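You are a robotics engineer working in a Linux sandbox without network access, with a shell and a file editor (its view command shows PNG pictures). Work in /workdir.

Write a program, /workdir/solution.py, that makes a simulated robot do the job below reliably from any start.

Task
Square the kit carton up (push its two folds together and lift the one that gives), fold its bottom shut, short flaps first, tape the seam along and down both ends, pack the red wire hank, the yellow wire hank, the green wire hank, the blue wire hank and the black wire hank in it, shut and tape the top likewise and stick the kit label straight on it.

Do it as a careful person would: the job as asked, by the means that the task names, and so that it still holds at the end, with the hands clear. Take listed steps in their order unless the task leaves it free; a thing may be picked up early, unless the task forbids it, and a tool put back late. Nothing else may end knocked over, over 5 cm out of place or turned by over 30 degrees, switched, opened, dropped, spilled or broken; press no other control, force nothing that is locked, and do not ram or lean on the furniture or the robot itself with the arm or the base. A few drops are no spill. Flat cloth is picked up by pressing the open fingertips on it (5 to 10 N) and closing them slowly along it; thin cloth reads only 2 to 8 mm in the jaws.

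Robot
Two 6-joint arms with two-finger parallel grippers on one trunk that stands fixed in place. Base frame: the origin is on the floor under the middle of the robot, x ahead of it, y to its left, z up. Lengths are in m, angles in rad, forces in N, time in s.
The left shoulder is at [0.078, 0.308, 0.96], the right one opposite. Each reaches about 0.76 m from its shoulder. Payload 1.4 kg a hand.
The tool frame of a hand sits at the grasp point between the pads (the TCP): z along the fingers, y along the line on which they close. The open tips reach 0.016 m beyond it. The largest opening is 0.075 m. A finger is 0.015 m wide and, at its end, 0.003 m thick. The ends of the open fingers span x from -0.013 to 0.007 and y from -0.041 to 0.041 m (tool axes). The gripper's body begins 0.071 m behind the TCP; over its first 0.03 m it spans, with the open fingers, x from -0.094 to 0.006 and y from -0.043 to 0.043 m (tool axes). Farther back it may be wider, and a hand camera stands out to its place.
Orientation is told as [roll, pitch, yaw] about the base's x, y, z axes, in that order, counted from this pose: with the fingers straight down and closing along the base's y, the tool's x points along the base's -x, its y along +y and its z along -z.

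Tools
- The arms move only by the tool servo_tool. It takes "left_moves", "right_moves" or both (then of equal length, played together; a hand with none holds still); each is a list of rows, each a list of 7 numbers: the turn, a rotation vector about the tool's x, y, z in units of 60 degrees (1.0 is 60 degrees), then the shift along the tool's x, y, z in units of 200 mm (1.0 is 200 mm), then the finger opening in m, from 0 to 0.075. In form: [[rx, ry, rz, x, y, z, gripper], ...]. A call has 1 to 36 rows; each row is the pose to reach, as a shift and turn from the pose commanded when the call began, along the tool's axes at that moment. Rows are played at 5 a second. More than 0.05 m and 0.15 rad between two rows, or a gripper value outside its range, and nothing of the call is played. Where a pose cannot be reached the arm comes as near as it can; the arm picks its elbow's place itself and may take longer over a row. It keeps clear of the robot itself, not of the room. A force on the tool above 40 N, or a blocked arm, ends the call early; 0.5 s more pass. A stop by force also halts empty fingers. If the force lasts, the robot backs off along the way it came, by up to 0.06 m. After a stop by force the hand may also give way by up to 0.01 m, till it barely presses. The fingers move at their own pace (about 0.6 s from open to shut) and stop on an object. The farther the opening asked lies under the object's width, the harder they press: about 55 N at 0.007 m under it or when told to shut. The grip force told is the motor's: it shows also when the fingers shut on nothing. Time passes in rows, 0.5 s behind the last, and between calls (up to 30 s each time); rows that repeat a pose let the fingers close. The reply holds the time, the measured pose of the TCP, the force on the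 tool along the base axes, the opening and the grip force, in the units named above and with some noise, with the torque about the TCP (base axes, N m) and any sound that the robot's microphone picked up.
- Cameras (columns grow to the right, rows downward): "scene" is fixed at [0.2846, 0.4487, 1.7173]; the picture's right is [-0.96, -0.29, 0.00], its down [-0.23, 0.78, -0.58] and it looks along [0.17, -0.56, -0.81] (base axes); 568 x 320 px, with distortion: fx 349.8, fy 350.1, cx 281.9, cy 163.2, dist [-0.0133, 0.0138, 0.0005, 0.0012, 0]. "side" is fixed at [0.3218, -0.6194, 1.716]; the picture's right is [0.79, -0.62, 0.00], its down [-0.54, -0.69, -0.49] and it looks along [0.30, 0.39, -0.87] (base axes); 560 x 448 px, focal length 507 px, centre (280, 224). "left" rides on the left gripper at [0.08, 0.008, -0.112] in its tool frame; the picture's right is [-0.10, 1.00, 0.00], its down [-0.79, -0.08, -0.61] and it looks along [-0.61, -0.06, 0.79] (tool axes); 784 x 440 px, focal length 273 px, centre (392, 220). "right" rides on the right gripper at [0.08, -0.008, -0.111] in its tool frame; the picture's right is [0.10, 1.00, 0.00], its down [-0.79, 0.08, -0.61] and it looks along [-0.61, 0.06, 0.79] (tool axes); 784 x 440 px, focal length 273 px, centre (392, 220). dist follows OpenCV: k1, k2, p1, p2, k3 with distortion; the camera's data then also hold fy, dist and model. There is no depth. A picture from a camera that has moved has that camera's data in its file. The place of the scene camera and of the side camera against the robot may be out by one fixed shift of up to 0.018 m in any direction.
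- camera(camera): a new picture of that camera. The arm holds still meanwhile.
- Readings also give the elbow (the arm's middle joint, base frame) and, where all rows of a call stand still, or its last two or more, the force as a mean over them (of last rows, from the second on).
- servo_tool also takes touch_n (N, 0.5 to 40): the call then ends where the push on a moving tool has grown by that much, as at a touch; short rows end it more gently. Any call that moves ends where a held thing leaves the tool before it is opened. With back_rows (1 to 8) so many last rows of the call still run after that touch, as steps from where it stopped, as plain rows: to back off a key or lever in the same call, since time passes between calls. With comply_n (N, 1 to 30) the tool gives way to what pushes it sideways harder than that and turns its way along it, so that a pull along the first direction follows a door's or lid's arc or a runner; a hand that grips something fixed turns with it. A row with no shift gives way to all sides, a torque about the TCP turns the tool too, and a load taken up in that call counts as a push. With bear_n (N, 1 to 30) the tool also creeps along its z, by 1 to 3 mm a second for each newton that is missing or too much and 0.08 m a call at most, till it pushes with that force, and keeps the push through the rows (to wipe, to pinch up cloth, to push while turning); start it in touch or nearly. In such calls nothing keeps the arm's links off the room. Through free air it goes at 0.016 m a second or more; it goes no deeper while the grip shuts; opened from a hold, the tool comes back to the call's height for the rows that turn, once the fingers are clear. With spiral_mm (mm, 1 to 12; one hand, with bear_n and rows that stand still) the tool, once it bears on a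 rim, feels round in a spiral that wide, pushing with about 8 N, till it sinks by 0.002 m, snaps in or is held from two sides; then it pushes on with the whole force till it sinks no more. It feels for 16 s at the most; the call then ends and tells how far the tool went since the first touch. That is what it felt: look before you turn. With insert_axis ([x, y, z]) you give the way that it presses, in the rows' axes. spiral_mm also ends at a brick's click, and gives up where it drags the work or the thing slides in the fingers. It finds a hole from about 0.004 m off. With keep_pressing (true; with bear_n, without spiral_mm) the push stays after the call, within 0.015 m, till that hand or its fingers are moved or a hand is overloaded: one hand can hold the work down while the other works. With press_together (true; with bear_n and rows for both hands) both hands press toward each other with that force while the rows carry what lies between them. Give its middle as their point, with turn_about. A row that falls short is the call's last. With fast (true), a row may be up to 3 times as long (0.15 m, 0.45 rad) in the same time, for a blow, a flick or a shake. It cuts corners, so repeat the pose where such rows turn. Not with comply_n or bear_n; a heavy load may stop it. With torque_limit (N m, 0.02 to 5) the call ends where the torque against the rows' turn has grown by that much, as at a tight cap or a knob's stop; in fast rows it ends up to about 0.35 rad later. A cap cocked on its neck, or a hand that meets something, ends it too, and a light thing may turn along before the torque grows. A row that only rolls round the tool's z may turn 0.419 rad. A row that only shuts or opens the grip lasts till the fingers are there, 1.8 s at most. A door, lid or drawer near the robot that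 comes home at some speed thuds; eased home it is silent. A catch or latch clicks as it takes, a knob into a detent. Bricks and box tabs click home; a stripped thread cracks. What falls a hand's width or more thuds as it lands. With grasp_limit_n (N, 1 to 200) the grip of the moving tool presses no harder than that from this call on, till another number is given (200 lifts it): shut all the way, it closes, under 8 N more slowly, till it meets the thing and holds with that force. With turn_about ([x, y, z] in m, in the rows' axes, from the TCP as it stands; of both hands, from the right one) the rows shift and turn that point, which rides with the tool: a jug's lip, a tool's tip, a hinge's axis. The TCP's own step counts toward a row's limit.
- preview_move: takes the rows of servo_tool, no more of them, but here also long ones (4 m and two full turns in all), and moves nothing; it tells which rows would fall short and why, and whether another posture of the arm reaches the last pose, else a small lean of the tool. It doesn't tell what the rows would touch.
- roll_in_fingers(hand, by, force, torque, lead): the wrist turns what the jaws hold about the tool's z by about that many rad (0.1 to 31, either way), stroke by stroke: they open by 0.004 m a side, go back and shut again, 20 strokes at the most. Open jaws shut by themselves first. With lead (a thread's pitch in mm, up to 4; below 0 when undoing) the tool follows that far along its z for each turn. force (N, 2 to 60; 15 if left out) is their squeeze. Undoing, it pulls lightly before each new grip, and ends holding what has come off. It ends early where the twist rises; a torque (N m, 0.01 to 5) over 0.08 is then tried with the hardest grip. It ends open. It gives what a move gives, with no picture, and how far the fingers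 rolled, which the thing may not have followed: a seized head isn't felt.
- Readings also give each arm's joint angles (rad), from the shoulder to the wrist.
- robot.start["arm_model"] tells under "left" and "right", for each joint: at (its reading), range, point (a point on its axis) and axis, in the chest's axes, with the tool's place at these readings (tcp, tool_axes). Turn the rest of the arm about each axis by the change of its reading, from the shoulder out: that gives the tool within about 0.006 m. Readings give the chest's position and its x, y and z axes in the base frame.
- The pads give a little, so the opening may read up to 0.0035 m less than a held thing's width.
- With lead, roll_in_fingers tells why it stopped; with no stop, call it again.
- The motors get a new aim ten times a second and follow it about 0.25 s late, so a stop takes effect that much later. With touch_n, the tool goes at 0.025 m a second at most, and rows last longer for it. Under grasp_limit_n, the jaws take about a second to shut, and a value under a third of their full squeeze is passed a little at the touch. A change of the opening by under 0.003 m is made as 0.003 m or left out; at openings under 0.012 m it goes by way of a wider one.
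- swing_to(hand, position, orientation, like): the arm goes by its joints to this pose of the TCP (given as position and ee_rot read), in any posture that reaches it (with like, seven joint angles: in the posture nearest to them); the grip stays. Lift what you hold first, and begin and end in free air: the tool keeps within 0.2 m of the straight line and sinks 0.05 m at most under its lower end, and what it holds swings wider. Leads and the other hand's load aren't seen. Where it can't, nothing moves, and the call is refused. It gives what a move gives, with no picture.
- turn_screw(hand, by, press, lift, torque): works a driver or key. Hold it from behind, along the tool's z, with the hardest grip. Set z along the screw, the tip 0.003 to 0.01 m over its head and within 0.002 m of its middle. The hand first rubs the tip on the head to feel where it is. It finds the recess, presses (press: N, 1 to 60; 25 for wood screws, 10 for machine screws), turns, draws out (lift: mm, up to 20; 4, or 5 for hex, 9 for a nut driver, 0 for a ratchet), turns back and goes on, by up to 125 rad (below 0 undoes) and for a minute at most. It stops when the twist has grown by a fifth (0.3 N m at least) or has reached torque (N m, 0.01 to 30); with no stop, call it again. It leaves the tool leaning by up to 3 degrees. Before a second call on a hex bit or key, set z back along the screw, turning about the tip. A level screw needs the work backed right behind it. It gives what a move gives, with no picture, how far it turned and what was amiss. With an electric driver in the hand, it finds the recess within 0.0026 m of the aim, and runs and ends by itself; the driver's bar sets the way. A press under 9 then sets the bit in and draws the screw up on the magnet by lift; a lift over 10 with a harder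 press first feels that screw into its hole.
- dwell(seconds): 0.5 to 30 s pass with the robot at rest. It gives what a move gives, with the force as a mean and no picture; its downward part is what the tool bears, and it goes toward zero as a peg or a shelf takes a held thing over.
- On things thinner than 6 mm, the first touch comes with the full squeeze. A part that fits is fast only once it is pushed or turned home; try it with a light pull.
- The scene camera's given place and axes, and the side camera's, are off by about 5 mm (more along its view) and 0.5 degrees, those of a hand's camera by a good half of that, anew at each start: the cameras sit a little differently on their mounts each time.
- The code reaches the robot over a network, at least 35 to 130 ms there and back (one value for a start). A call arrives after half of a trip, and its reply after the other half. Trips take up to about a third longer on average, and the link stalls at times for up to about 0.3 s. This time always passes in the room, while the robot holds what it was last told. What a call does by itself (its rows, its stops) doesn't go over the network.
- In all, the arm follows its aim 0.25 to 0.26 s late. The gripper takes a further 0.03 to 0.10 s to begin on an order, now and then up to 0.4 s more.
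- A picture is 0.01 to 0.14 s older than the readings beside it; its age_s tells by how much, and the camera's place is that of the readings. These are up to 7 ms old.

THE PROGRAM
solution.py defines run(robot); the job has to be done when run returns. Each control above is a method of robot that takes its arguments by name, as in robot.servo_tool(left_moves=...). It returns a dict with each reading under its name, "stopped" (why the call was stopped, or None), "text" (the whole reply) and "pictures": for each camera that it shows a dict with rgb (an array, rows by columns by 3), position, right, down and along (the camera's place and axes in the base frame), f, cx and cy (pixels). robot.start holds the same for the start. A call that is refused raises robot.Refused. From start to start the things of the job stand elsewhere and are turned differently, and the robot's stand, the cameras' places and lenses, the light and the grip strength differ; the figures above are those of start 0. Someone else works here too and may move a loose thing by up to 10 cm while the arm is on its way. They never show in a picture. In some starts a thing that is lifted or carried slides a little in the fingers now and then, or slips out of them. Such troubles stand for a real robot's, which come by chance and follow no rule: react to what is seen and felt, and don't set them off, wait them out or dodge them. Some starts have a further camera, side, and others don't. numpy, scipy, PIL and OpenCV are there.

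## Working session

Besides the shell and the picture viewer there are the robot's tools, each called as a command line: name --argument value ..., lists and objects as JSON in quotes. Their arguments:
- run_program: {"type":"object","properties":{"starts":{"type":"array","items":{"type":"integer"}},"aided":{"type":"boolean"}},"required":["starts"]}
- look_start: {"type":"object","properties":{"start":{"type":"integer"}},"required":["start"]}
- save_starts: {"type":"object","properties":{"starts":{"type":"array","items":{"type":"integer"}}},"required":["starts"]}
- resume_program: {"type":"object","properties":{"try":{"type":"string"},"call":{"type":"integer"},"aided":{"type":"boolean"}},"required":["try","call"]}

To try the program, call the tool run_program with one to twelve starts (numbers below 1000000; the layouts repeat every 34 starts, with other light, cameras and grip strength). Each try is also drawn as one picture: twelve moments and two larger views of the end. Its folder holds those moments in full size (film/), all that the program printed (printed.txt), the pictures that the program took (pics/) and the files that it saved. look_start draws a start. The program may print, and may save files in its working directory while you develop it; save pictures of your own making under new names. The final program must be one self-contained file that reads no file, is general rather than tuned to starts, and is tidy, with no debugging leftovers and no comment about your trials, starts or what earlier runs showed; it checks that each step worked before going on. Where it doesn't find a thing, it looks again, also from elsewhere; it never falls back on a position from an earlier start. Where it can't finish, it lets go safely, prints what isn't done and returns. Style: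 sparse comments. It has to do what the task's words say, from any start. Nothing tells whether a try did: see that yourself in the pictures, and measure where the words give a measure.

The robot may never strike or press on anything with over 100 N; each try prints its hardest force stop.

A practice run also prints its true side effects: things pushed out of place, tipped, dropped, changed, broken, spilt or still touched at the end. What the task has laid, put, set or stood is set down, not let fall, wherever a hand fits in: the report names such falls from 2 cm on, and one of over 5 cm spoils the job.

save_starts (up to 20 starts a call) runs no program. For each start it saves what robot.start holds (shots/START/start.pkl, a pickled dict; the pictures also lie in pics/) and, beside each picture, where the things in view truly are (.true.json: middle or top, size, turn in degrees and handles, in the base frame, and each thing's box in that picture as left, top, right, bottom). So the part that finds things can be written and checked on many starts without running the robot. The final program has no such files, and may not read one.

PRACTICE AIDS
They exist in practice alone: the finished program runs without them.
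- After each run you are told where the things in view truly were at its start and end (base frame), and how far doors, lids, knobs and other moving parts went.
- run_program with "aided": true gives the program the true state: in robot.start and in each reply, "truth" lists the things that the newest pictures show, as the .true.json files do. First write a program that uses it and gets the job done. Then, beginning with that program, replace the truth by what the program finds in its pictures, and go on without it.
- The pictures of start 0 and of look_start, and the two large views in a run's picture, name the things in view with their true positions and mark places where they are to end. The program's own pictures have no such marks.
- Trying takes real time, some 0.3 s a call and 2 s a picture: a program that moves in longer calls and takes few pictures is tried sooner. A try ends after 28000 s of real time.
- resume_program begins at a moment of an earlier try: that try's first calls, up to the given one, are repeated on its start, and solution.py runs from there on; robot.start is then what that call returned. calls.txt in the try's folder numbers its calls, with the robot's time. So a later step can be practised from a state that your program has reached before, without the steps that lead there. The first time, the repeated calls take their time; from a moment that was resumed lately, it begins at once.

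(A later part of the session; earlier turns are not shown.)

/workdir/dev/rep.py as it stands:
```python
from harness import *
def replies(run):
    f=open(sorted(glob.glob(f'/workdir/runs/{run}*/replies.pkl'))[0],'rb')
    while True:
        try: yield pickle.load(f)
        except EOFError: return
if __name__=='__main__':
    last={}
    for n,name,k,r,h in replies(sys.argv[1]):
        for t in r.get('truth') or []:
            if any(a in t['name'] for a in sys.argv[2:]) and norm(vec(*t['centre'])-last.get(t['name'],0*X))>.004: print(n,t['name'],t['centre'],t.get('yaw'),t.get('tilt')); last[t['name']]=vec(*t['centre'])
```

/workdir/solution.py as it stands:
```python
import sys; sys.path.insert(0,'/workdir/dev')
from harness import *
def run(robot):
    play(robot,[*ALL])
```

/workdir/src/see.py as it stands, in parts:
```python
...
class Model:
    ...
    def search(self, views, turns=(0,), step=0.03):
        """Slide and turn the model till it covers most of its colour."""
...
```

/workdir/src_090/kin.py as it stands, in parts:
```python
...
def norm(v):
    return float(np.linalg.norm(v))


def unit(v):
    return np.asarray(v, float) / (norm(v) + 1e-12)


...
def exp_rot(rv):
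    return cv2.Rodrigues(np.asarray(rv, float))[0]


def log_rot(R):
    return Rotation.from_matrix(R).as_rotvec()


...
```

```bash
cd /workdir; cat src/kin.py; ls dev; cat dev/mk.sh; cat dev/show.sh; cat dev/t54.py
```

```text
import cv2
import numpy as np
from scipy.spatial.transform import Rotation

X, Y, Z = np.eye(3)
LEVEL = X + Y
DOWN = np.diag([-1.0, 1.0, -1.0])
TABLE = 0.74
rad = np.radians


class Failed(Exception):
    pass


def vec(*a):
    return np.array(a, float)


def norm(v):
    return float(np.linalg.norm(v))


def unit(v):
    return np.asarray(v, float) / (norm(v) + 1e-12)


def wrap(a, period=2 * np.pi):
    return (a + period / 2) % period - period / 2


def az(angle):
    return vec(np.cos(angle), np.sin(angle), 0)


def heading(v):
    return float(np.arctan2(v[1], v[0]))


def at_height(p, z):
    return vec(p[0], p[1], z)


def cross(a, b):
    return vec(a[1] * b[2] - a[2] * b[1], a[2] * b[0] - a[0] * b[2], a[0] * b[1] - a[1] * b[0])


def exp_rot(rv):
    return cv2.Rodrigues(np.asarray(rv, float))[0]


def log_rot(R):
    return Rotation.from_matrix(R).as_rotvec()


def turn(axis, angle):
    return exp_rot(unit(axis) * angle)


def from_rpy(rpy):
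    return Rotation.from_euler('xyz', rpy).as_matrix() @ DOWN


def to_rpy(R):
    return Rotation.from_matrix(R @ DOWN).as_euler('xyz')


def tool_axes(z, y=None, x=None):
    z = unit(z)
    if y is None:
        y = cross(z, x)
    y = unit(y - z * np.dot(y, z))
    return np.column_stack([cross(y, z), y, z])


def leaning(toward, degrees):
    """Finger direction: down, tipped toward a level direction."""
    return toward * np.sin(rad(degrees)) - Z * np.cos(rad(degrees))


SIDES = {'left': 1, 'right': -1}
UPPER, FORE, FORE_BEND, WRIST = 0.264, 0.25224, 0.24017, 0.074
WRIST_TO_TCP = vec(0.044, 0.0, 0.1663)
Q_LOW = vec(-2.58, -1.536, 0.035, -1.536, -1.536, -2.06)
Q_HIGH = vec(2.58, 2.059, 3.054, 1.536, 1.536, 2.06)
FLEX = vec(0, 0.027, 0, 0.055, 0.08, 0)


def levers(q):
    """The lever of the hand's weight about each joint."""
    pitch = q[1] + q[2] + q[3]
    wrist = (WRIST + 0.06 * np.cos(q[4])) * np.sin(pitch) + 0.012 * np.cos(pitch)
    elbow = wrist + FORE * np.sin(q[1] + q[2] - FORE_BEND)
    return vec(0, elbow + UPPER * np.sin(q[1]), elbow, wrist, 0.06 * np.sin(q[4]) * np.cos(pitch), 0)


class Arm:
    """Kinematics in the motors' angles: as read, or with errors (six joint offsets and a shift) as they truly are."""

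    def __init__(self, side, errors=None):
        self.base, self.offset, self.flex = vec(0.06, 0.3 * SIDES[side], 0.96), np.zeros(6), 0
        if errors is not None:
            self.offset, self.flex = errors[:6] - 0.25 * FLEX * np.eye(6)[1], FLEX
            self.base = self.base + errors[6:] + errors[3] * vec(0.24, 0, -0.044) + errors[4] * 0.13 * Y

    def true(self, q):
        return q + self.offset + self.flex * levers(q)

    def chain(self, q):
        """Shoulder, elbow, two wrist points, the TCP and the tool's axes."""
        q = self.true(q)
        out = az(q[0])
        pts = [self.base + 0.02 * out]
        pitch = q[1] + q[2] + q[3]
        for length, a in ((UPPER, q[1]), (FORE, q[1] + q[2] - FORE_BEND), (WRIST, pitch)):
            pts.append(pts[-1] + length * (np.sin(a) * out + np.cos(a) * Z))
        R = exp_rot(Z * q[0]) @ exp_rot(Y * pitch) @ exp_rot(X * q[4]) @ exp_rot(Z * q[5])
        return pts + [pts[-1] + R @ WRIST_TO_TCP], R

    def tcp(self, q):
        pts, R = self.chain(q)
        return pts[4], R

    def ik(self, p, R):
        """Joint angles and their least distance from a limit (below 0: out of reach)."""
        w = p - R @ WRIST_TO_TCP - self.base
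        yaw = heading(w)
        M = exp_rot(-Z * yaw) @ R
        pitch = np.arctan2(M[0, 2], M[2, 2]) % (2 * np.pi)
        r = np.hypot(w[0], w[1]) - 0.02 - WRIST * np.sin(pitch)
        h = w[2] - WRIST * np.cos(pitch)
        d = np.hypot(r, h)
        bend = np.arccos(min(max((d * d - UPPER ** 2 - FORE ** 2) / (2 * UPPER * FORE), -1), 1))
        q1 = np.arctan2(r, h) - np.arctan2(FORE * np.sin(bend), UPPER + FORE * np.cos(bend))
        q2 = bend + FORE_BEND
        q = vec(yaw, q1, q2, wrap(pitch - q1 - q2), -np.arcsin(min(max(M[1, 2], -1), 1)),
                np.arctan2(M[1, 0], M[1, 1])) - self.offset
        q -= self.flex * levers(q)
        return q, min((q - Q_LOW).min(), (Q_HIGH - q).min(), 8 * (UPPER + FORE - d))

    def outward(self, p):
        return unit((p - self.base) * LEVEL)

    def eased(self, p, R, most=0.45, spare=0.03):
        """R, pitched outward just as far as the arm needs to reach p."""
        across = cross(Z, self.outward(p))
        best, best_margin = R, self.ik(p, R)[1]
        for angle in np.arange(0.02, most, 0.02):
            if best_margin >= spare:
                break
            pitched = turn(across, -angle) @ R
            margin = self.ik(p, pitched)[1]
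            if margin > best_margin + 0.005:
                best, best_margin = pitched, margin
        return best

    def jacobian(self, q):
        pts, R = self.chain(q)
        q = self.true(q)
        across = cross(Z, az(q[0]))
        axes = [Z, across, across, across, (R @ turn(Z, -q[5]))[:, 0], R[:, 2]]
        pivots = [self.base, *pts[:4], pts[3]]
        return np.array([[*cross(a, pts[4] - c), *a] for a, c in zip(axes, pivots)]).T
__pycache__
crop.py
dd.sh
dry.py
ed.py
geo.py
gunerr.py
harness.py
lay.py
lg.sh
mk.sh
off.py
ortho.py
rep.py
sheet.py
show.sh
sum.py
t15.py
t16.py
t17.py
t18.py
t19.py
t20.py
t21.py
t22.py
t23.py
t24.py
t25.py
t26.py
t27.py
t28.py
t29.py
t30.py
t31.py
t32.py
t33.py
t34.py
t35.py
t36.py
t40.py
t41.py
t42.py
t43.py
t44.py
t45.py
t46.py
t47.py
t48.py
t50.py
t51.py
t52.py
t53.py
t54.py
t55.py
t56.py
t57.py
vis.py
world.py
#!/bin/bash
# mk.sh RUN CALL "steps" [-]  (RUN = s: from the start); extra code on stdin if the last arg is -
cd /workdir
{ echo "import sys; sys.path.insert(0,'/workdir/dev')"; echo "from harness import *"
  [ "${@: -1}" = - ] && cat
  echo "def run(robot):"
  if [ "$1" = s ]; then echo "    play(robot,[$2])"; else echo "    play(robot,[$3],ck=('$1',$2))"; fi; } > solution.py
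python -c "import solution" && python -m pyflakes src/job.py 2>/dev/null | grep -v "import \*\|may be undefined"; true
#!/bin/bash
# show.sh RUN from to [width]: log lines between two call numbers
awk -v a=$2 -v b=$3 '/^#[0-9]+ /{n=substr($1,2)+0} n>=a && n<=b' /workdir/runs/$1/log.txt | grep -v "cam [a-z]*$\|CHECKP" | sed 's/ o0.0 / /g; s/{.stops so far.*//; s/STOP stopped in row/STOP/; s/\([^0-9]\)0\.\([0-9]\)/\1.\2/g; s/\. / /g; s/\.\]/]/g; s/the force on the tool passed its limit/force/; s/the arm was blocked[^|]*/blocked /; s/ t[0-9.]* / /; s/ o.02[12][0-9]*//; s/{.heard.: .\([^}]*\).}/<\1>/; s/{.\(left\|right\) hand out of reach[^(]*/REACH/' | cut -c1-${4:-170}
import sys,glob,re
for d in sorted(sum((glob.glob(f'/workdir/runs/{r}*') for r in sys.argv[1:]),[])):
    try: L=open(d+'/log.txt').read().split('\n')
    except OSError: continue
    o=''
    for i,l in enumerate(L):
        if ' roll:' in l:
            h=re.search(r"heard': '([^']*)",l); snd=''.join(w[0] for w in re.findall('rip|snap|thud',h[1])) if h else ''
            r=[float(x) for x in re.findall(r'-?\d+\.\d*',L[i+1])] if L[i+1].startswith('roller') else [0,0,0]
            e=re.search(r'e\[.*?\]\[(.*?)\]',l)[1].split()
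            o+=f' {r[0]*1000:.0f},{r[2]*1000:.0f}/{e[1]}{snd}' if r[0]<-.06 or r[2]<-.03 else f' .{snd}'
        if l.startswith('cover'): print(d.split('/')[-1][1:].replace('_start','.'),o,l[5:]); o=''
```

```bash
cd /workdir/dev; cat harness.py | head -120; ./show.sh 091_start43 148 185 230
```

```text
"""Development only: logging, checkpoints."""
import sys; sys.path[:0]=['/workdir/src','/workdir/dev']
import pickle,time,os,glob,json,re,traceback
from job import *
del run
import see,motion,job as jobmod
np.set_printoptions(precision=3,suppress=True,linewidth=200)
STD={'stopped','text','time_s','chest position','chest axes','truth','pictures','taken'}
def short(n): return ''.join(w[0] for w in n.replace('kit carton ','').replace('back','Kack').split()).upper()
def truth_line(tr):
    out=[];ang=[]
    for t in tr or []:
        if t['name']=='kit carton': out.append(f"C{t['centre']} yaw{t.get('yaw')} tilt{t.get('tilt')}")
        elif 'now' in t: ang.append(f"{short(t['name'])}={t['now']:.0f}") if abs(t['now'])>=0.5 and short(t['name']) not in('KW',) else 0
    return ' '.join(out+sorted(ang))
def tidy(o): return re.sub(r'(?<=\S) +(?=[\d\]-])',' ',o).replace('[ ','[')
def where(up=0):
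    fs=[f for f in traceback.extract_stack() if f.filename.endswith(('job.py','solution.py')) and not (up and f.name in('fly','over','confirm','roll','through','land'))]
    return f'{fs[-1].name}:{fs[-1].lineno}' if fs else ''
class LogRig(Rig):
    def __init__(s,robot):
        super().__init__(robot); s.n=0; s.was={}; s.truth=robot.start.get('truth'); s.f=open('replies.pkl','wb'); s.seen=list(s.truth or [])
    def call(s,name,**k):
        s.n+=1
        try: r=super().call(name,**k)
        except s.robot.Refused as e:
            print(f'#{s.n} {name} REFUSED',e); raise
        pickle.dump((s.n,name,k,{a:b for a,b in r.items() if a!='pictures'},{h.side:dict(vars(h)) for h in s.hands}),s.f); s.f.flush()
        if r.get('truth'):
            s.truth=r['truth']; s.seen=[t for t in s.seen if t['name'] not in [u['name'] for u in s.truth]]+s.truth
        if name=='camera':
            p=r['pictures'][k['camera']]
            cv2.imwrite(f"c{s.n:03d}_{k['camera']}.jpg",p['rgb'][:,:,::-1],[1,97])
            pickle.dump({a:b for a,b in p.items() if a!='rgb'},open(f"c{s.n:03d}_{k['camera']}.pkl",'wb'))
            o=f"#{s.n} cam {k['camera']}"
        else: o=f"#{s.n} t{r.get('time_s')} {where()} "+('' if name=='servo_tool' else name)
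        for H in s.hands:
            h=H.side
            if (h+'_moves' in k or k.get('hand')==h or name=='dwell') and h+'_position' in r:
                o+=f" {h[0].upper()}{H.pos} F{H.force.round()} o{H.opening} e{((H.pos-H.p)*1000).round().astype(int)}{np.degrees(log_rot(H.rot@H.R.T)).round().astype(int)}"
        ex={a:b for a,b in r.items() if a not in STD and not a.startswith(('left_','right_')) and 'joints allow' not in a and a!='stops so far'}
        if r.get('stopped'): o+=f" STOP {r['stopped']}"
        if ex: o+=f" {ex}"
        tl=truth_line(r.get('truth'))
        cur=dict(re.findall(r'([A-Z]+)=(-?\d+)',tl)); head=re.match(r'C\[.*?tilt\S+',tl); cur['C']=head[0] if head else s.was.get('C','')
        num=lambda t:vec(*map(float,re.findall(r'-?\d+\.?\d*',t)))
        new={k:v for k,v in cur.items() if v and (k not in s.was or np.abs((num(v)-num(s.was[k]))*((1e3,1e3,1e3,1,1) if k=='C' else 1)).max()>1.5)}
        if new: o+='  | '+' '.join(v if k=='C' else f'{k}={v}' for k,v in new.items()); s.was.update(new)
        print(tidy(o),flush=True); return r
def T(rig,name): return [t for t in rig.truth or [] if name in t['name']]
class Keep(pickle.Pickler):
    def persistent_id(s,o): return 'rig' if isinstance(o,Rig) else 'eyes' if isinstance(o,Eyes) else o.side if isinstance(o,Hand) else None
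def save(job):
    rig=job.rig
    Keep(open(f'ck{rig.n}.pkl','wb')).dump((rig.n,rig.heard,[vars(h) for h in rig.hands],{k:v for k,v in vars(job.eyes).items() if k!='views'},vars(job))); print('CHECKPOINT',rig.n)
def restore(job,ck):
    rig=job.rig
    class Take(pickle.Unpickler):
        def persistent_load(s,k): return {'rig':rig,'eyes':job.eyes,'left':rig.left,'right':rig.right}[k]
    rig.n,rig.heard,hands,eyes,own=Take(open(sorted(glob.glob(f'/workdir/runs/{ck[0]}*/ck{ck[1]}.pkl'))[0],'rb')).load()
    for h,d in zip(rig.hands,hands): vars(h).update(d)
    vars(job.eyes).update(eyes); vars(job).update(own)
    if 'back' in eyes and 'board' not in eyes: job.eyes.board=[block(vec(eyes['back']+.15,-.17,0),TABLE+.1,X,(.15,.25))]
def _print(*a,**k): builtins.print(*[round(float(x),3) if isinstance(x,float) else x for x in a],**k)
import builtins; see.print=jobmod.print=_print
def play(robot,steps,ck=None,make=LogRig):
    if make is LogRig: sys.stdout=open('log.txt','w',buffering=1)
    job=Job(make(robot))
    if robot.start.get('truth') and not hasattr(Job,'tape0'):
        Job.tape0=Job.tape
        def tape(s): snap(s,'scene'); return s.tape0()
        Job.tape=tape
    if ck: restore(job,ck)
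    for st in steps:
        name,*args=st if isinstance(st,tuple) else (st,); print('==',getattr(name,'__name__',name),*args)
        try: (name(job,*args) if callable(name) else getattr(job,name)(*args))
        except Exception as e:
            print(traceback.format_exc()[-900:]); print('FAILED',repr(e),file=sys.__stdout__); break
        save(job)
    return job
def report(job):
    E=job.eyes; th=job.rig.seen; o=''
    HK=[vec(*t['centre']) for t in th if 'hank' in t['name']]
    if HK: o+='hk '+' '.join(f"{c[:3]}{min(((p-h)[:2]*1000 for h in HK),key=norm).round().astype(int)}" for c,p in E.hanks.items())
    for t in th:
        a=rad(t.get('yaw',0)); u=az(a)
        if t['name']=='kit carton' and E.carton.rest=='lying': m,p=E.carton,vec(*t['centre'])+.0715*u
        elif 'gun' in t['name']: m,p=E.gun,vec(*t['centre'])+.0345*u+.008*cross(Z,u)
        elif t['name']=='kit label': m,p,a=E.label,vec(*t['centre']),a+np.pi/2
        else: continue
        o+=f" {type(m).__name__}{(((m.state[:3]-p)@turn(Z,a))[:2]*1000).round().astype(int)}{np.degrees(wrap(m.state[2]-a)):.1f}"
    print(tidy(o))
def snap(job,*cams):
    for c in cams or ('left','right','scene'): job.rig.call('camera',camera=c)
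def watch(job,where_,*cams):
    """take pictures after every move made in the named functions"""
    rig=job.rig; old=rig.play
    def play_(plans,**k):
        ok=old(plans,**k)
        if where().split(':')[0] in where_: snap(job,*cams)
        return ok
    rig.play=play_
def ends(job):
    """look at both end walls"""
    rig,L,R=job.rig,job.left,job.right; c,s,w=job.lid()
    rig.travel({R:[(c-.17*s-.04*w+.12*Z,facing(s,10),OPEN),(c-.17*s-.03*w-.01*Z,facing(s,10),OPEN)],
                L:[(L.p+.05*Z,None,None),(c+.15*s+.1*w+.05*Z,tool_axes(leaning(L.arm.outward(c+.15*s+.1*w),30),x=unit(w+.7*s)),OPEN)]})
    snap(job,'right','left')
    rig.travel({R:[(c-.17*s-.04*w+.12*Z,None,None)],L:[(L.p+.08*Z,None,None)]})
ALL=['survey',report,'plan','clear_hanks','square_up','stand_up','fold_short','fold_long','seal','tip_over','set_upright','pack','fold_short','fold_long','seal','stick_label','finish']
def rest(name,second=False):
    i=[k for k,n in enumerate(ALL) if n==name][-1 if second else 0]; return ALL[i:]
#148 fold_long:540  L[.425 -.149 .911] F[-4 6 16] e[4 4 -5][0 0 1]  | FBF=84 LBF=97 RBF=97 RW=90 C[.49, -.075, .856] yaw175.0 tilt90
#149 fold_long:542  R[.467 -.297 1.016] F[-12 4 -6] o.0751 e[1 1 -2][0 0 0]  | C[.49, -.078, .856] yaw175.0 tilt90
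Carton inverted [ .482 -.153] [-7 91 90 90 90 86] 65 [.04 .06]
== seal
#154 take_gun:576  R[.432 -.475 .895] F[7 -4 1] o.0751 e[-2 -2 -1][0 0 0]
#155 take_gun:577  R[.432 -.473 .896] F[-1 1 -6] o.0751 e[-1 -1 0][0 0 0]
Gun  [ .519 -.423] [14] 44 [.23 .15]
gun moved [ 0  0 -0]
#160 take_gun:586  R[.432 -.472 .824] F[0 -2 4] o.0751 e[-2 0 -2][0 1 0]
#161 take_gun:588  R[.432 -.472 .764] F[-0 -3 3] o.0751 e[-2 0 -2][0 0 -1]
#162 take_gun:589  R[.433 -.472 .764] F[-1 -2 4] e[-1 0 -2][0 0 -1]
#164 take_gun:593  R[.436 -.472 .971] F[1 -1 -8] e[2 0 5][-1 -1 -1]
#165 take_gun:594  R[.551 -.157 1.127] F[-16 2 -13] e[1 2 -2][0 0 0]
slid 6.948
#168 tape:648  R[.588 -.161 1.047] F[-18 2 -10] e[0 2 -5][0 1 0]
#169 tape:649  R[.587 -.161 1.052] F[2 1 -9] e[-1 2 0][0 0 0]
#170 brace:646  L[.428 -.155 .917] F[0 0 1] e[8 -2 1][-2 -1 1] STOP 2 (left hand): blocked | FBF=81 KBF=88 LBF=95 RBF=94
#171 brace:647  L[.429 -.152 .912] F[-0 -1 8] e[1 3 -4][1 0 1]  | FBF=83 KBF=90
#172 roll:640  R[.568 -.158 1.059] F[19 -2 1] e[-2 3 7][1 0 0]  | C[.488, -.076, .856] yaw176.0 tilt90
roller [ .109  .005 -.059]
#173 roll:640  R[.521 -.159 1.13 ] F[14 -4 4] e[1 -1 5][0 -1 0] <rip>
roller [ .093 -.003  .018]
#174 roll:640  R[.485 -.159 1.108] F[9 -4 7] e[1 -7 -2][-1 1 -2]
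roller [ .058 -.014 -.003]
#175 roll:640  R[.448 -.151 1.104] F[8 -6 7] e[4 -10 -3][-2 1 -3]
roller [ .032 -.014 -.003]
#176 tape:657  L[.42 -.079 .911] F[1 -0 16] e[0 4 -4][0 -1 0]  | FBF=91 C[.488, -.073, .856] yaw175.0 tilt90
#177 roll:640  R[.357 -.123 1.095] F[6 -3 7] e[-5 2 0][1 2 0] <snap, rip, rip>
roller [-.038  .015 -.004]
#178 roll:640  R[.282 -.123 1.08 ] F[4 -4 6] e[-6 1 -1][1 2 1] <rip, rip>
roller [-.087  .009 -.005]
#179 roll:640  R[.216 -.12 1.07 ] F[6 -4 2] e[-8 2 -4][1 4 1] <rip>
roller [-.146  .004 -.01 ]
#180 brace:646  L[.417 -.081 .911] F[2 0 13] e[-3 3 -4][0 0 -1]
#181 roll:640  R[.241 -.129 1.029] F[-6 3 1] e[1 -4 -3][-1 1 -1]
roller [-.112 -.011 -.044]
#182 roll:640  R[.243 -.123 .988] F[-4 -5 2] e[3 -3 -7][-1 2 -2] <rip>
roller [-.113 -.007 -.088]
#183 roll:640  R[.272 -.117 1.023] F[-12 4 -9] e[-4 3 5][1 -1 1] <snap>
roller [-.114  .016 -.072]
#184 tape:669  R[.277 -.126 1.139] F[-4 5 -10] e[-1 2 1][0 -1 1]
#185 let_go_of_lid:554  L[.433 .043 1.035] F[-11 2 -6] e[-1 1 -4][2 1 1]  | LW=90
heard True 1
```

```bash
cd /workdir/dev; cat t50.py; cat t51.py
```

```text
from rep import *
rows=[]
for d in sorted(glob.glob('/workdir/runs/086_*')+glob.glob('/workdir/runs/090_*')):
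    if not os.path.exists(d+'/replies.pkl'): continue
    log={int(l.split()[0][1:]):l.split()[2] for l in open(d+'/log.txt') if l.startswith('#') and len(l.split())>2} if os.path.exists(d+'/log.txt') else {}
    prev=None
    for n,name,k,r,H in replies(d.split('/')[-1]):
        if name=='servo_tool' and prev:
            for s in SIDES:
                if s+'_moves' in k and (not r['stopped'] or s in r['stopped']):
                    h=H[s]; p0,R0=h['told'].tcp(h['command']); m=np.array(k[s+'_moves'])
                    i=len(m)-1
                    if r['stopped']:
                        g=re.search(r'row (\d+)',r['stopped']); i=int(g[1])-1 if g else i
                    pc,Rc=p0+R0@m[i,3:6]/5,R0@exp_rot(m[i,:3]*np.pi/3)
                    p,R=h['told'].tcp(h['q']); pp,Rp=h['told'].tcp(prev[s]['q'])
                    rows.append((d.split('/')[-1][2:],n,log.get(n),s[0],r['stopped'],norm(pc-p),norm(p-pp),norm(pc-p0),norm(p0-pp),len(m)))
        if name!='camera' or prev is None: prev=H
print('lead moved cmdchange lead0 rows')
sel=[x for x in rows if not x[4] and x[5]>.095]
print(len(sel))
for w in sorted(set(x[2].split(':')[0] for x in sel)):
    a=np.array([x[5:] for x in sel if x[2].split(':')[0]==w]); print(w,len(a),'lead pct',np.percentile(a[:,0],[10,50,90,100]),'moved',np.percentile(a[:,1],[0,50]))
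for x in sorted([x for x in sel if x[6]<.006],key=lambda x:-x[5])[:22]: print('ok',x[:4],np.round(x[5:],3))
from world import *
import io,contextlib
for s in range(34):
    J=world(s); E=J.eyes; L,R=J.hands
    with contextlib.redirect_stdout(io.StringIO()): J.plan()
    o=[]
    for up in (False,True):
        E.carton=Carton('upright' if up else 'inverted',J.spot,heading(seam_at(R,J.spot,up)),sealed=up)
        res=[]
        for b in (J.bar(-0.055,-0.015,0,11.5),J.bar(-0.06,0.05,0,12)):
            p,rot=b[0],L.arm.eased(b[0],b[1]); q,m=L.arm.ik(p,rot); pc,Rc=L.arm.tcp(q+L.sag(q,np.r_[b[3],0,0,0]))
            res.append((room(pc,Rc,0,TRUNK),norm(pc-p),m))
        res=np.array(res); o.append(f'room{res[:,0].min()*1000:4.0f} lead{res[:,1].max()*1000:4.0f} m{res[:,2].min():.2f}')
    print(s,J.spot[:2],f'rL{range_from(L,J.spot):.2f} rR{range_from(R,J.spot):.3f} front{E.front:.2f}',*o)
```

```bash
cd /workdir/dev; cat rep.py; cat > t58.py <<'E'
from rep import *
rows=[]
for d in sorted(glob.glob('/workdir/runs/086_*')+glob.glob('/workdir/runs/09[01]_*')):
    if not os.path.exists(d+'/replies.pkl'): continue
    log={int(l.split()[0][1:]):l.split()[2] for l in open(d+'/log.txt') if l.startswith('#') and len(l.split())>2} if os.path.exists(d+'/log.txt') else {}
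    prev=None
    for n,name,k,r,H in replies(d.split('/')[-1]):
        if name=='servo_tool' and prev:
            for s in SIDES:
                if s+'_moves' in k and (not r['stopped'] or (s in r['stopped'] and 'blocked' in r['stopped'])):
                    h=H[s]; p0,R0=h['told'].tcp(h['command']); m=np.array(k[s+'_moves'])
                    i=len(m)-1
                    if r['stopped']:
                        g=re.search(r'row (\d+)',r['stopped']); i=int(g[1])-1 if g else i
                    pc,Rc=p0+R0@m[i,3:6]/5,R0@exp_rot(m[i,:3]*np.pi/3)
                    p,R=h['told'].tcp(h['q']); pp,Rp=h['told'].tcp(prev[s]['q'])
                    qc=h['told'].ik(pc,Rc)[0]
                    ref=prev[s]['q'] if r['stopped'] else h['q']
                    pr,Rr=h['told'].tcp(ref)
                    rows.append((d.split('/')[-1][1:],n,log.get(n),s[0],bool(r['stopped']),norm(pc-pr),norm(log_rot(Rc@Rr.T)),norm(p-pp),qc-ref,i+1,len(m)))
        if name!='camera' or prev is None: prev=H
pickle.dump(rows,open('out/leads.pkl','wb'))
for x in rows:
    if x[4] and x[0][:2]=='91': print('STOP',x[0],x[1],x[2],x[3],np.round(x[5:8],3),x[8].round(2),x[9:])
ok=[x for x in rows if not x[4]]
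print('max joint leads ok',np.abs([x[8] for x in ok]).max(0),'rot',max(x[6] for x in ok))
for x in sorted([x for x in ok if x[7]<.006],key=lambda x:-x[5])[:14]: print('ok',x[0],x[1],x[2],x[3],np.round(x[5:8],3),x[8].round(2),x[9:])
E
PYTHONPATH=. python t58.py
```

```text
from harness import *
def replies(run):
    f=open(sorted(glob.glob(f'/workdir/runs/{run}*/replies.pkl'))[0],'rb')
    while True:
        try: yield pickle.load(f)
        except EOFError: return
if __name__=='__main__':
    last={}
    for n,name,k,r,h in replies(sys.argv[1]):
        for t in r.get('truth') or []:
            if any(a in t['name'] for a in sys.argv[2:]) and norm(vec(*t['centre'])-last.get(t['name'],0*X))>.004: print(n,t['name'],t['centre'],t.get('yaw'),t.get('tilt')); last[t['name']]=vec(*t['centre'])Traceback (most recent call last):
  File "/workdir/dev/t58.py", line 1, in <module>
    from rep import *
  File "/workdir/dev/rep.py", line 1, in <module>
    from harness import *
  File "/workdir/dev/harness.py", line 4, in <module>
    from job import *
  File "/workdir/src/job.py", line 3, in <module>
    from see import *
  File "/workdir/src/see.py", line 2, in <module>
    from motion import *
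  File "/workdir/src/motion.py", line 1, in <module>
    from kin import *
  File "/workdir/src/kin.py", line 1, in <module>
    import cv2
ModuleNotFoundError: No module named 'cv2'
```

```bash
cd /workdir/dev; echo $PYTHONPATH; python t58.py
```

```text
  File "/workdir/dev/t58.py", line 22, in <module>
    pickle.dump(rows,open('out/leads.pkl','wb'))
                     ~~~~^^^^^^^^^^^^^^^^^^^^^^
FileNotFoundError: [Errno 2] No such file or directory: 'out/leads.pkl'
```

```bash
cd /workdir/dev; sed -i "s#'out/leads.pkl'#'/workdir/out/leads.pkl'#" t58.py; python t58.py | sed 's/  */ /g; s/ 0\./ ./g; s/-0\./-./g'
```

```text
STOP 91_start0 137 squeeze_open:363 l [0.096 .332 .004] [-.08 -.02 -. -.23 .19 -.05] (2, 2)
STOP 91_start17 103 squeeze_open:363 l [0.101 .355 .004] [-.07 -.02 -.02 -.26 .17 -.05] (2, 2)
STOP 91_start18 100 squeeze_open:363 l [0.097 .342 .004] [-.07 -.02 -.01 -.23 .19 -.05] (2, 2)
STOP 91_start43 170 brace:646 l [0.105 .291 .008] [ .01 .1 .05 .11 -.15 .04] (2, 2)
STOP 91_start43 206 seal:702 l [0.157 .283 .053] [ .01 .18 .17 -.06 -.06 .02] (8, 8)
STOP 91_start43 223 brace:646 l [0.087 .256 .001] [ .02 .07 .04 .11 -.14 .04] (3, 3)
STOP 91_start43 259 seal:702 l [0.158 .283 .054] [ .01 .17 .18 -.07 -.05 .02] (8, 8)
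STOP 91_start43 276 brace:646 l [0.089 .264 .001] [ .02 .07 .04 .12 -.13 .04] (3, 3)
STOP 91_start43 286 brace:646 l [0.103 .327 .005] [-.01 .1 .05 .2 -.03 .04] (2, 2)
STOP 91_start43 499 fold_long:540 l [0.126 .207 .05 ] [-.06 -.09 .72 -.72 .08 -.22] (13, 13)
STOP 91_start43 525 brace:646 l [0.109 .324 .008] [ .02 .08 .04 .18 -.12 .04] (4, 4)
STOP 91_start43 526 brace:647 l [0.081 .232 .004] [ . .06 .03 .14 -.04 .03] (3, 3)
STOP 91_start43 531 tape:657 l [0.175 .379 .074] [ .08 -.06 .37 .1 .03 .13] (14, 14)
STOP 91_start43 535 brace:646 l [0.103 .32 .009] [-.01 .07 .05 .21 -.06 .04] (4, 4)
STOP 91_start44 186 carry_box:461 r [0.145 .692 .007] [-.04 -.03 -.03 -.52 .21 .2 ] (3, 3)
STOP 91_start44 523 carry_box:461 r [0.133 .648 .009] [-.04 .07 -.02 -.54 .13 .32] (3, 3)
STOP 91_start44 542 carry_box:461 r [0.139 .648 .008] [-.04 .08 -.03 -.56 .12 .31] (3, 3)
STOP 91_start44 561 carry_box:461 r [0.131 .623 .008] [-.04 .08 -.02 -.53 .09 .32] (3, 3)
STOP 91_start44 580 carry_box:461 r [0.134 .612 .008] [-.03 .09 -.04 -.53 .08 .31] (3, 3)
STOP 91_start44 599 carry_box:461 r [0.132 .604 .009] [-.02 .08 -.02 -.54 .05 .31] (3, 3)
STOP 91_start44 618 carry_box:461 r [0.133 .603 .009] [-.02 .08 -.03 -.54 .04 .3 ] (3, 3)
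STOP 91_start55 46 squeeze_open:363 l [0.084 .309 .001] [-.04 -.02 -.02 -.23 .13 -.04] (3, 3)
STOP 91_start66 521 brace:646 l [0.11 .307 .006] [-.01 .1 .04 .18 -.04 .04] (2, 2)
STOP 91_start66 549 seal:702 l [0.168 .271 .056] [ .01 .18 .14 -.05 -.04 .01] (8, 8)
STOP 91_start66 570 brace:646 l [0.095 .253 .001] [ .02 .07 .04 .12 -.11 .03] (4, 4)
STOP 91_start66 580 brace:646 l [0.112 .298 .007] [-.02 .09 .07 .15 -.02 .04] (2, 2)
STOP 91_start66 608 seal:702 l [0.168 .269 .056] [-. .19 .12 -.05 -.02 .01] (8, 8)
max joint leads ok [0.723 .64 .688 .764 .605 .798] rot 1.3054638242014525
ok 91_start17 598 fly:95 l [0.304 1.305 . ] [ .72 -.17 -.49 .74 .6 -.79] (15, 15)
ok 91_start17 565 fly:95 l [0.303 1.305 . ] [ .72 -.17 -.49 .73 .6 -.8 ] (15, 15)
ok 91_start17 532 fly:95 l [0.302 1.304 .001] [ .72 -.17 -.49 .73 .6 -.8 ] (15, 15)
ok 91_start17 619 fly:95 l [0.197 1.062 . ] [ .29 -.64 .23 .53 .6 -.79] (13, 13)
ok 91_start17 586 fly:95 l [0.196 1.065 . ] [ .29 -.64 .23 .53 .6 -.79] (13, 13)
ok 91_start17 553 fly:95 l [0.196 1.066 . ] [ .29 -.64 .23 .53 .6 -.79] (13, 13)
ok 91_start17 521 fly:95 l [0.195 1.065 .001] [ .29 -.64 .23 .54 .6 -.8 ] (13, 13)
ok 90_start44 149 squeeze_open:350 l [0.123 .435 . ] [-.06 -.03 -.05 -.32 .16 -.06] (2, 2)
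ok 90_start35 66 squeeze_open:350 l [0.12 .438 . ] [-.06 -.03 -.04 -.33 .18 -.07] (2, 2)
ok 90_start44 150 squeeze_open:350 l [0.116 .41 . ] [-.06 -.03 -.05 -.31 .15 -.06] (2, 2)
ok 90_start44 148 squeeze_open:350 l [0.116 .411 .002] [-.06 -.03 -.05 -.31 .15 -.06] (2, 2)
ok 90_start66 455 brace:621 l [0.115 .284 .005] [ . .11 .03 .11 -.14 .03] (2, 2)
ok 90_start66 225 brace:621 l [0.114 .282 .005] [ . .1 .07 .07 -.16 .04] (2, 2)
ok 90_start35 67 squeeze_open:350 l [0.113 .414 . ] [-.06 -.03 -.04 -.31 .17 -.07] (2, 2)
```

```bash
cd /workdir/dev; cat > t59.py <<'E'
from rep import *
import matplotlib; matplotlib.use('Agg'); import matplotlib.pyplot as P
E
python -c "import matplotlib" ; python - <<'E'
from rep import *
for run,ns in (('091_start43',(148,170,171,223,526)),('091_start55',(46,))):
  for n,name,k,r,H in replies(run):
    if n in ns:
        print(n,r['stopped'],'|',[l for l in r['text'].split('\n') if 'left' in l][:0]); print(np.array(k['left_moves']).round(3)[-3:]); print(r['left_elbow'],r['left_joint angles'],r['left_wrist_force'],r['left_torque'],r.get('time_s'))
        if n==170: print(r['text'])
E
```

```text
148 None | []
[[ 0.284  0.047 -0.159  0.329 -0.042  0.145  0.   ]
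 [ 0.194  0.084 -0.175  0.428  0.116  0.262  0.   ]
 [ 0.194  0.084 -0.175  0.428  0.116  0.262  0.   ]]
[0.218, 0.173, 1.1512] [0.677, 0.764, 0.0, 1.445, 0.098, 1.101, 1.014] [-4.2, 6.0, 15.7] [0.01, -0.08, 0.07] 217.8
170 stopped in row 2 (left hand): the arm was blocked; the commanded pose is now the measured one | []
[[ 0.002 -0.084  0.001 -0.124  0.003 -0.004  0.   ]
 [ 0.002 -0.084  0.001 -0.124  0.003 -0.004  0.   ]]
[0.219, 0.1719, 1.149] [0.679, 0.771, 0.0, 1.443, 0.042, 1.086, 1.028] [0.0, 0.1, 1.0] [0.13, -0.02, 0.05] 241.6
time_s: 241.6
left_position: [0.4411, -0.1498, 0.9035]
left_ee_rot: [-0.969, -0.146, 0.194]
left_wrist_force: [0.0, 0.1, 1.0]
left_torque: [0.13, -0.02, 0.05]
left_opening: 0.0
left_grip_force: 38.8
left_joint angles: [0.679, 0.771, 0.0, 1.443, 0.042, 1.086, 1.028]
left_elbow: [0.219, 0.1719, 1.149]
right_position: [0.5874, -0.1571, 1.0461]
right_ee_rot: [0.388, 0.796, -1.442]
right_wrist_force: [0.4, 0.1, -1.2]
right_torque: [0.13, -0.03, 0.07]
right_opening: 0.0218
right_grip_force: 50.9
right_joint angles: [-0.01, 0.777, 0.0, 0.867, 1.087, 0.785, 1.768]
right_elbow: [0.2651, -0.302, 1.148]
left joints allow a turn about the tool's z of: [3.142, -1.047]
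chest position: [0.0001, 0.0001, 0.9601]
chest axes: [[1.0, 0.0, 0.0], [0.0, 1.0, 0.0], [0.0, 0.0, 1.0]]
stops so far: 1
stopped in row 2 (left hand): the arm was blocked; the commanded pose is now the measured one
171 None | []
[[-0.09   0.025 -0.032  0.053  0.165  0.034  0.   ]
 [-0.18   0.052 -0.061  0.114  0.329  0.055  0.   ]
 [-0.18   0.052 -0.061  0.114  0.329  0.055  0.   ]]
[0.219, 0.1719, 1.149] [0.677, 0.771, 0.0, 1.447, 0.054, 1.1, 1.021] [-0.5, -1.0, 7.7] [-0.16, -0.05, -0.07] 242.7
223 stopped in row 3 (left hand): the arm was blocked; the commanded pose is now the measured one | []
[[-0.115 -0.014 -0.036  0.001  0.213  0.041  0.   ]
 [-0.233 -0.022 -0.066  0.016  0.428  0.061  0.   ]
 [-0.233 -0.022 -0.066  0.016  0.428  0.061  0.   ]]
[0.213, 0.1772, 1.1559] [0.677, 0.733, 0.0, 1.508, 0.051, 1.061, 1.021] [-1.5, 1.8, 1.0] [0.12, 0.05, 0.07] 326.9
526 stopped in row 3 (left hand): the arm was blocked (hand on something outside); the commanded pose is now the measured one | []
[[-0.106  0.028 -0.014  0.062  0.192  0.02   0.   ]
 [-0.212  0.059 -0.026  0.127  0.382  0.021  0.   ]
 [-0.212  0.059 -0.026  0.127  0.382  0.021  0.   ]]
[0.224, 0.1548, 1.1341] [0.723, 0.852, 0.0, 1.588, -0.257, 1.306, 1.159] [1.0, 0.2, 0.7] [0.13, 0.03, 0.09] 784.4
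46 stopped in row 3 (left hand): the arm was blocked (hand on something outside); the commanded pose is now the measured one | []
[[ 0.08  -0.012  0.01  -0.018 -0.126 -0.011  0.   ]
 [ 0.16  -0.022  0.021 -0.031 -0.251 -0.031  0.   ]
 [ 0.16  -0.022  0.021 -0.031 -0.251 -0.031  0.   ]]
[0.214, 0.169, 1.1509] [0.703, 0.761, 0.0, 1.775, 0.103, 1.457, 0.93] [0.1, 1.4, 0.1] [-0.06, -0.02, 0.0] 74.4Traceback (most recent call last):
  File "<string>", line 1, in <module>
    import matplotlib
ModuleNotFoundError: No module named 'matplotlib'
```

```bash
cd /workdir/dev; cat > t59.py <<'E'
from rep import *
rows=[]
for d in sorted(glob.glob('/workdir/runs/08[0-9]_*')+glob.glob('/workdir/runs/09[01]_*')):
    if not os.path.exists(d+'/replies.pkl') or not os.path.exists(d+'/log.txt'): continue
    log={int(l.split()[0][1:]):l.split()[2] for l in open(d+'/log.txt') if l.startswith('#') and len(l.split())>2}
    prev=None
    try:
      for n,name,k,r,H in replies(d.split('/')[-1]):
        if name=='servo_tool' and prev and log.get(n,'').startswith('brace'):
            s='left'
            h=H[s]; p0,R0=h['told'].tcp(h['command']); m=np.array(k[s+'_moves'])
            pc,Rc=p0+R0@m[-1,3:6]/5,R0@exp_rot(m[-1,:3]*np.pi/3)
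            p,R=h['told'].tcp(h['q']); pp,Rp=h['told'].tcp(prev[s]['q'])
            qc=h['told'].ik(pc,Rc)[0]
            rows.append((d.split('/')[-1][1:].replace('_start','.'),n,bool(r['stopped']),norm(pc-pp),norm(log_rot(Rc@Rp.T)),norm(pc-p0),norm(p0-pp),(p-pp)@unit(pc-p0),r['time_s']-t,prev[s]['q'],len(m)))
        if name!='camera' or prev is None: prev=H
        t=r.get('time_s',0)
    except Exception as e: print(d,e)
print('lead rot change lead0 progress dt')
for x in sorted(rows,key=lambda x:(x[2],x[3])):
    if x[2] or x[3]>.1 or x[5]>.035: print('STOP' if x[2] else 'ok',x[0],x[1],*np.round(np.array(x[3:8])*1000).astype(int),round(x[8],1),x[9].round(1),x[10])
print(len(rows))
E
python t59.py | sed 's/  */ /g; s/ 0\./ ./g; s/-0\./-./g' | tail -70
```

```text
lead rot change lead0 progress dt
ok 91.43 287 60 189 60 0 2 1.2 [-.6 .6 1.8 -.1 .5 -1. ] 3
ok 91.43 536 65 202 65 0 2 1.2 [-.7 .7 1.9 -.4 .4 -1.1] 3
ok 91.43 224 67 199 67 0 2 1.2 [-.7 .7 1.5 . .5 -1. ] 3
ok 91.66 522 68 190 68 0 3 1.2 [-.7 1. 1.4 -.1 .6 -1. ] 3
ok 91.43 277 69 205 69 0 3 1.2 [-.7 .7 1.6 . .5 -1.1] 3
ok 91.43 171 70 206 70 0 5 1.1 [-.7 .8 1.4 . .5 -1. ] 3
ok 91.66 581 72 204 72 0 3 1.1 [-.7 .9 1.4 -.1 .5 -1.1] 3
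ok 91.66 571 82 220 82 0 4 1.1 [-.8 1.1 1.1 . .4 -1.2] 3
ok 86.17 227 100 292 29 113 4 1.0 [-.7 .6 1.7 -.2 .4 -1.1] 2
ok 90.35 180 100 294 16 99 3 1.0 [-.5 .6 1.8 . .6 -.9] 2
ok 91.17 214 100 288 26 108 4 .9 [-.7 .6 1.7 -.2 .4 -1.1] 2
ok 91.49 429 100 308 16 98 2 1.0 [-.6 .6 2.1 -.5 .4 -1.1] 2
ok 91.17 456 101 290 25 103 4 1.0 [-.8 .7 1.8 -.5 .2 -1.2] 2
ok 86.17 451 101 288 30 115 5 1.0 [-.8 .7 1.8 -.4 .2 -1.2] 2
ok 90.60 443 101 321 15 99 3 1.0 [-.7 .5 2.3 -.6 .3 -1.2] 2
ok 91.56 309 101 310 16 101 3 1.0 [-.6 .4 2. -.2 .4 -1.1] 2
ok 90.35 171 101 290 29 115 4 1.0 [-.7 .7 1.6 -. .4 -1.1] 2
ok 90.54 418 101 282 31 115 4 1.0 [-.8 .7 1.8 -.4 .3 -1.2] 2
ok 90.59 168 101 292 29 114 5 1.0 [-.7 .7 1.5 -. .5 -1.1] 2
ok 91.59 406 101 279 26 103 4 .9 [-.7 .8 1.6 -.3 .3 -1.2] 2
ok 91.35 404 102 283 25 102 4 1.1 [-.7 .8 1.7 -.3 .3 -1.2] 2
ok 90.46 410 102 313 16 99 2 1.1 [-.6 .5 2.2 -.6 .4 -1.2] 2
ok 90.54 189 102 283 29 115 4 1.0 [-.7 .6 1.7 -.1 .4 -1.1] 2
ok 91.24 453 103 282 25 103 5 1.0 [-.7 .8 1.7 -.3 .2 -1.2] 2
ok 91.43 233 103 314 16 102 2 1.0 [-.6 .6 1.7 . .6 -.9] 2
ok 91.56 300 103 302 25 104 2 1.1 [-.7 .6 1.8 -.1 .4 -1.2] 2
ok 86.20 182 103 296 29 116 5 1.0 [-.8 .6 1.7 -.2 .4 -1.1] 2
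ok 90.64 434 104 312 17 101 2 1.0 [-.6 .6 2. -.4 .5 -1. ] 2
ok 91.35 172 104 297 25 109 4 1.0 [-.7 .7 1.6 -.1 .4 -1.1] 2
ok 91.59 168 104 287 25 109 4 .9 [-.7 .7 1.5 -. .4 -1.1] 2
ok 91.24 217 104 289 25 109 4 1.0 [-.7 .7 1.6 -. .4 -1. ] 2
ok 91.44 325 105 296 17 103 3 1.0 [-.6 .8 1.3 .3 .6 -.9] 2
ok 91.0 262 105 287 26 111 4 1.0 [-.8 .7 1.5 -. .4 -1.1] 2
ok 91.17 465 106 318 17 104 3 .9 [-.7 .6 2.1 -.5 .4 -1.1] 2
ok 91.66 236 106 293 16 106 3 1.0 [-.6 .9 1.2 .3 .7 -.8] 2
ok 90.66 234 107 283 16 109 2 .9 [-.6 .9 1.1 .4 .7 -.8] 2
ok 91.66 294 107 301 17 105 2 1.0 [-.6 .9 1.3 .2 .7 -.9] 2
ok 86.17 460 107 323 17 105 4 .9 [-.7 .6 2.1 -.6 .3 -1.1] 2
ok 91.35 455 108 296 25 107 5 1.0 [-.7 .8 1.7 -.3 .3 -1.2] 2
ok 91.35 413 108 319 17 105 3 .9 [-.6 .7 2. -.4 .4 -1.1] 2
ok 91.35 464 108 316 17 106 1 1.0 [-.6 .7 2. -.4 .4 -1.1] 2
ok 91.66 512 109 266 24 109 4 1.0 [-.8 1.1 1.1 . .4 -1.1] 2
ok 90.66 519 109 312 108 1 89 1.3 [-.6 1. 1.3 -. .5 -1. ] 4
ok 90.54 427 109 319 17 106 4 1.0 [-.7 .6 2.1 -.5 .4 -1.1] 2
ok 91.44 316 109 275 24 108 4 1.1 [-.7 1. 1.1 .3 .5 -1. ] 2
ok 91.59 415 109 326 17 106 4 1.0 [-.6 .7 1.9 -.4 .4 -1.1] 2
ok 91.66 285 110 277 24 107 2 1.0 [-.7 1. 1. .3 .6 -1. ] 2
ok 91.24 462 110 314 17 107 1 1.1 [-.6 .7 1.9 -.4 .4 -1. ] 2
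ok 91.66 227 112 279 24 111 5 .9 [-.7 1. 1. .3 .6 -1. ] 2
ok 90.66 455 114 283 32 129 5 .9 [-.8 1.1 1.2 . .4 -1.1] 2
ok 90.66 225 114 282 28 124 5 1.0 [-.7 1.1 .9 .4 .6 -1. ] 2
ok 90.55 418 114 381 96 19 11 1.2 [-.9 .4 2.4 -.7 -.1 -1.4] 4
STOP 91.43 526 81 232 81 0 -4 1.7 [-.7 .9 1.6 -.2 .3 -1.2] 3
STOP 91.43 223 87 256 86 1 1 1.7 [-.7 .7 1.5 . .5 -1. ] 3
STOP 91.43 276 89 264 89 1 1 1.7 [-.7 .7 1.6 . .5 -1.1] 3
STOP 91.66 570 95 253 94 1 0 1.9 [-.8 1.1 1.1 . .4 -1.2] 4
STOP 91.43 535 103 320 99 9 8 1.9 [-.7 .7 1.9 -.4 .4 -1.1] 4
STOP 91.43 286 103 327 16 102 2 1.5 [-.6 .6 1.8 -.1 .5 -.9] 2
STOP 91.43 170 105 291 25 109 4 1.5 [-.7 .8 1.4 .1 .5 -1. ] 2
STOP 90.66 510 107 277 106 1 1 1.9 [-.7 1.2 .9 .1 .5 -1.1] 4
STOP 91.43 525 109 324 95 14 5 1.9 [-.7 .8 1.6 -.2 .3 -1.2] 4
STOP 91.66 521 110 307 16 108 3 1.5 [-.7 1. 1.4 -.1 .6 -1. ] 2
STOP 91.66 580 112 298 16 110 3 1.5 [-.7 .9 1.4 -.1 .5 -1.1] 2
STOP 90.66 464 117 316 18 116 3 1.4 [-.7 .9 1.4 -.1 .6 -1. ] 2
104
```

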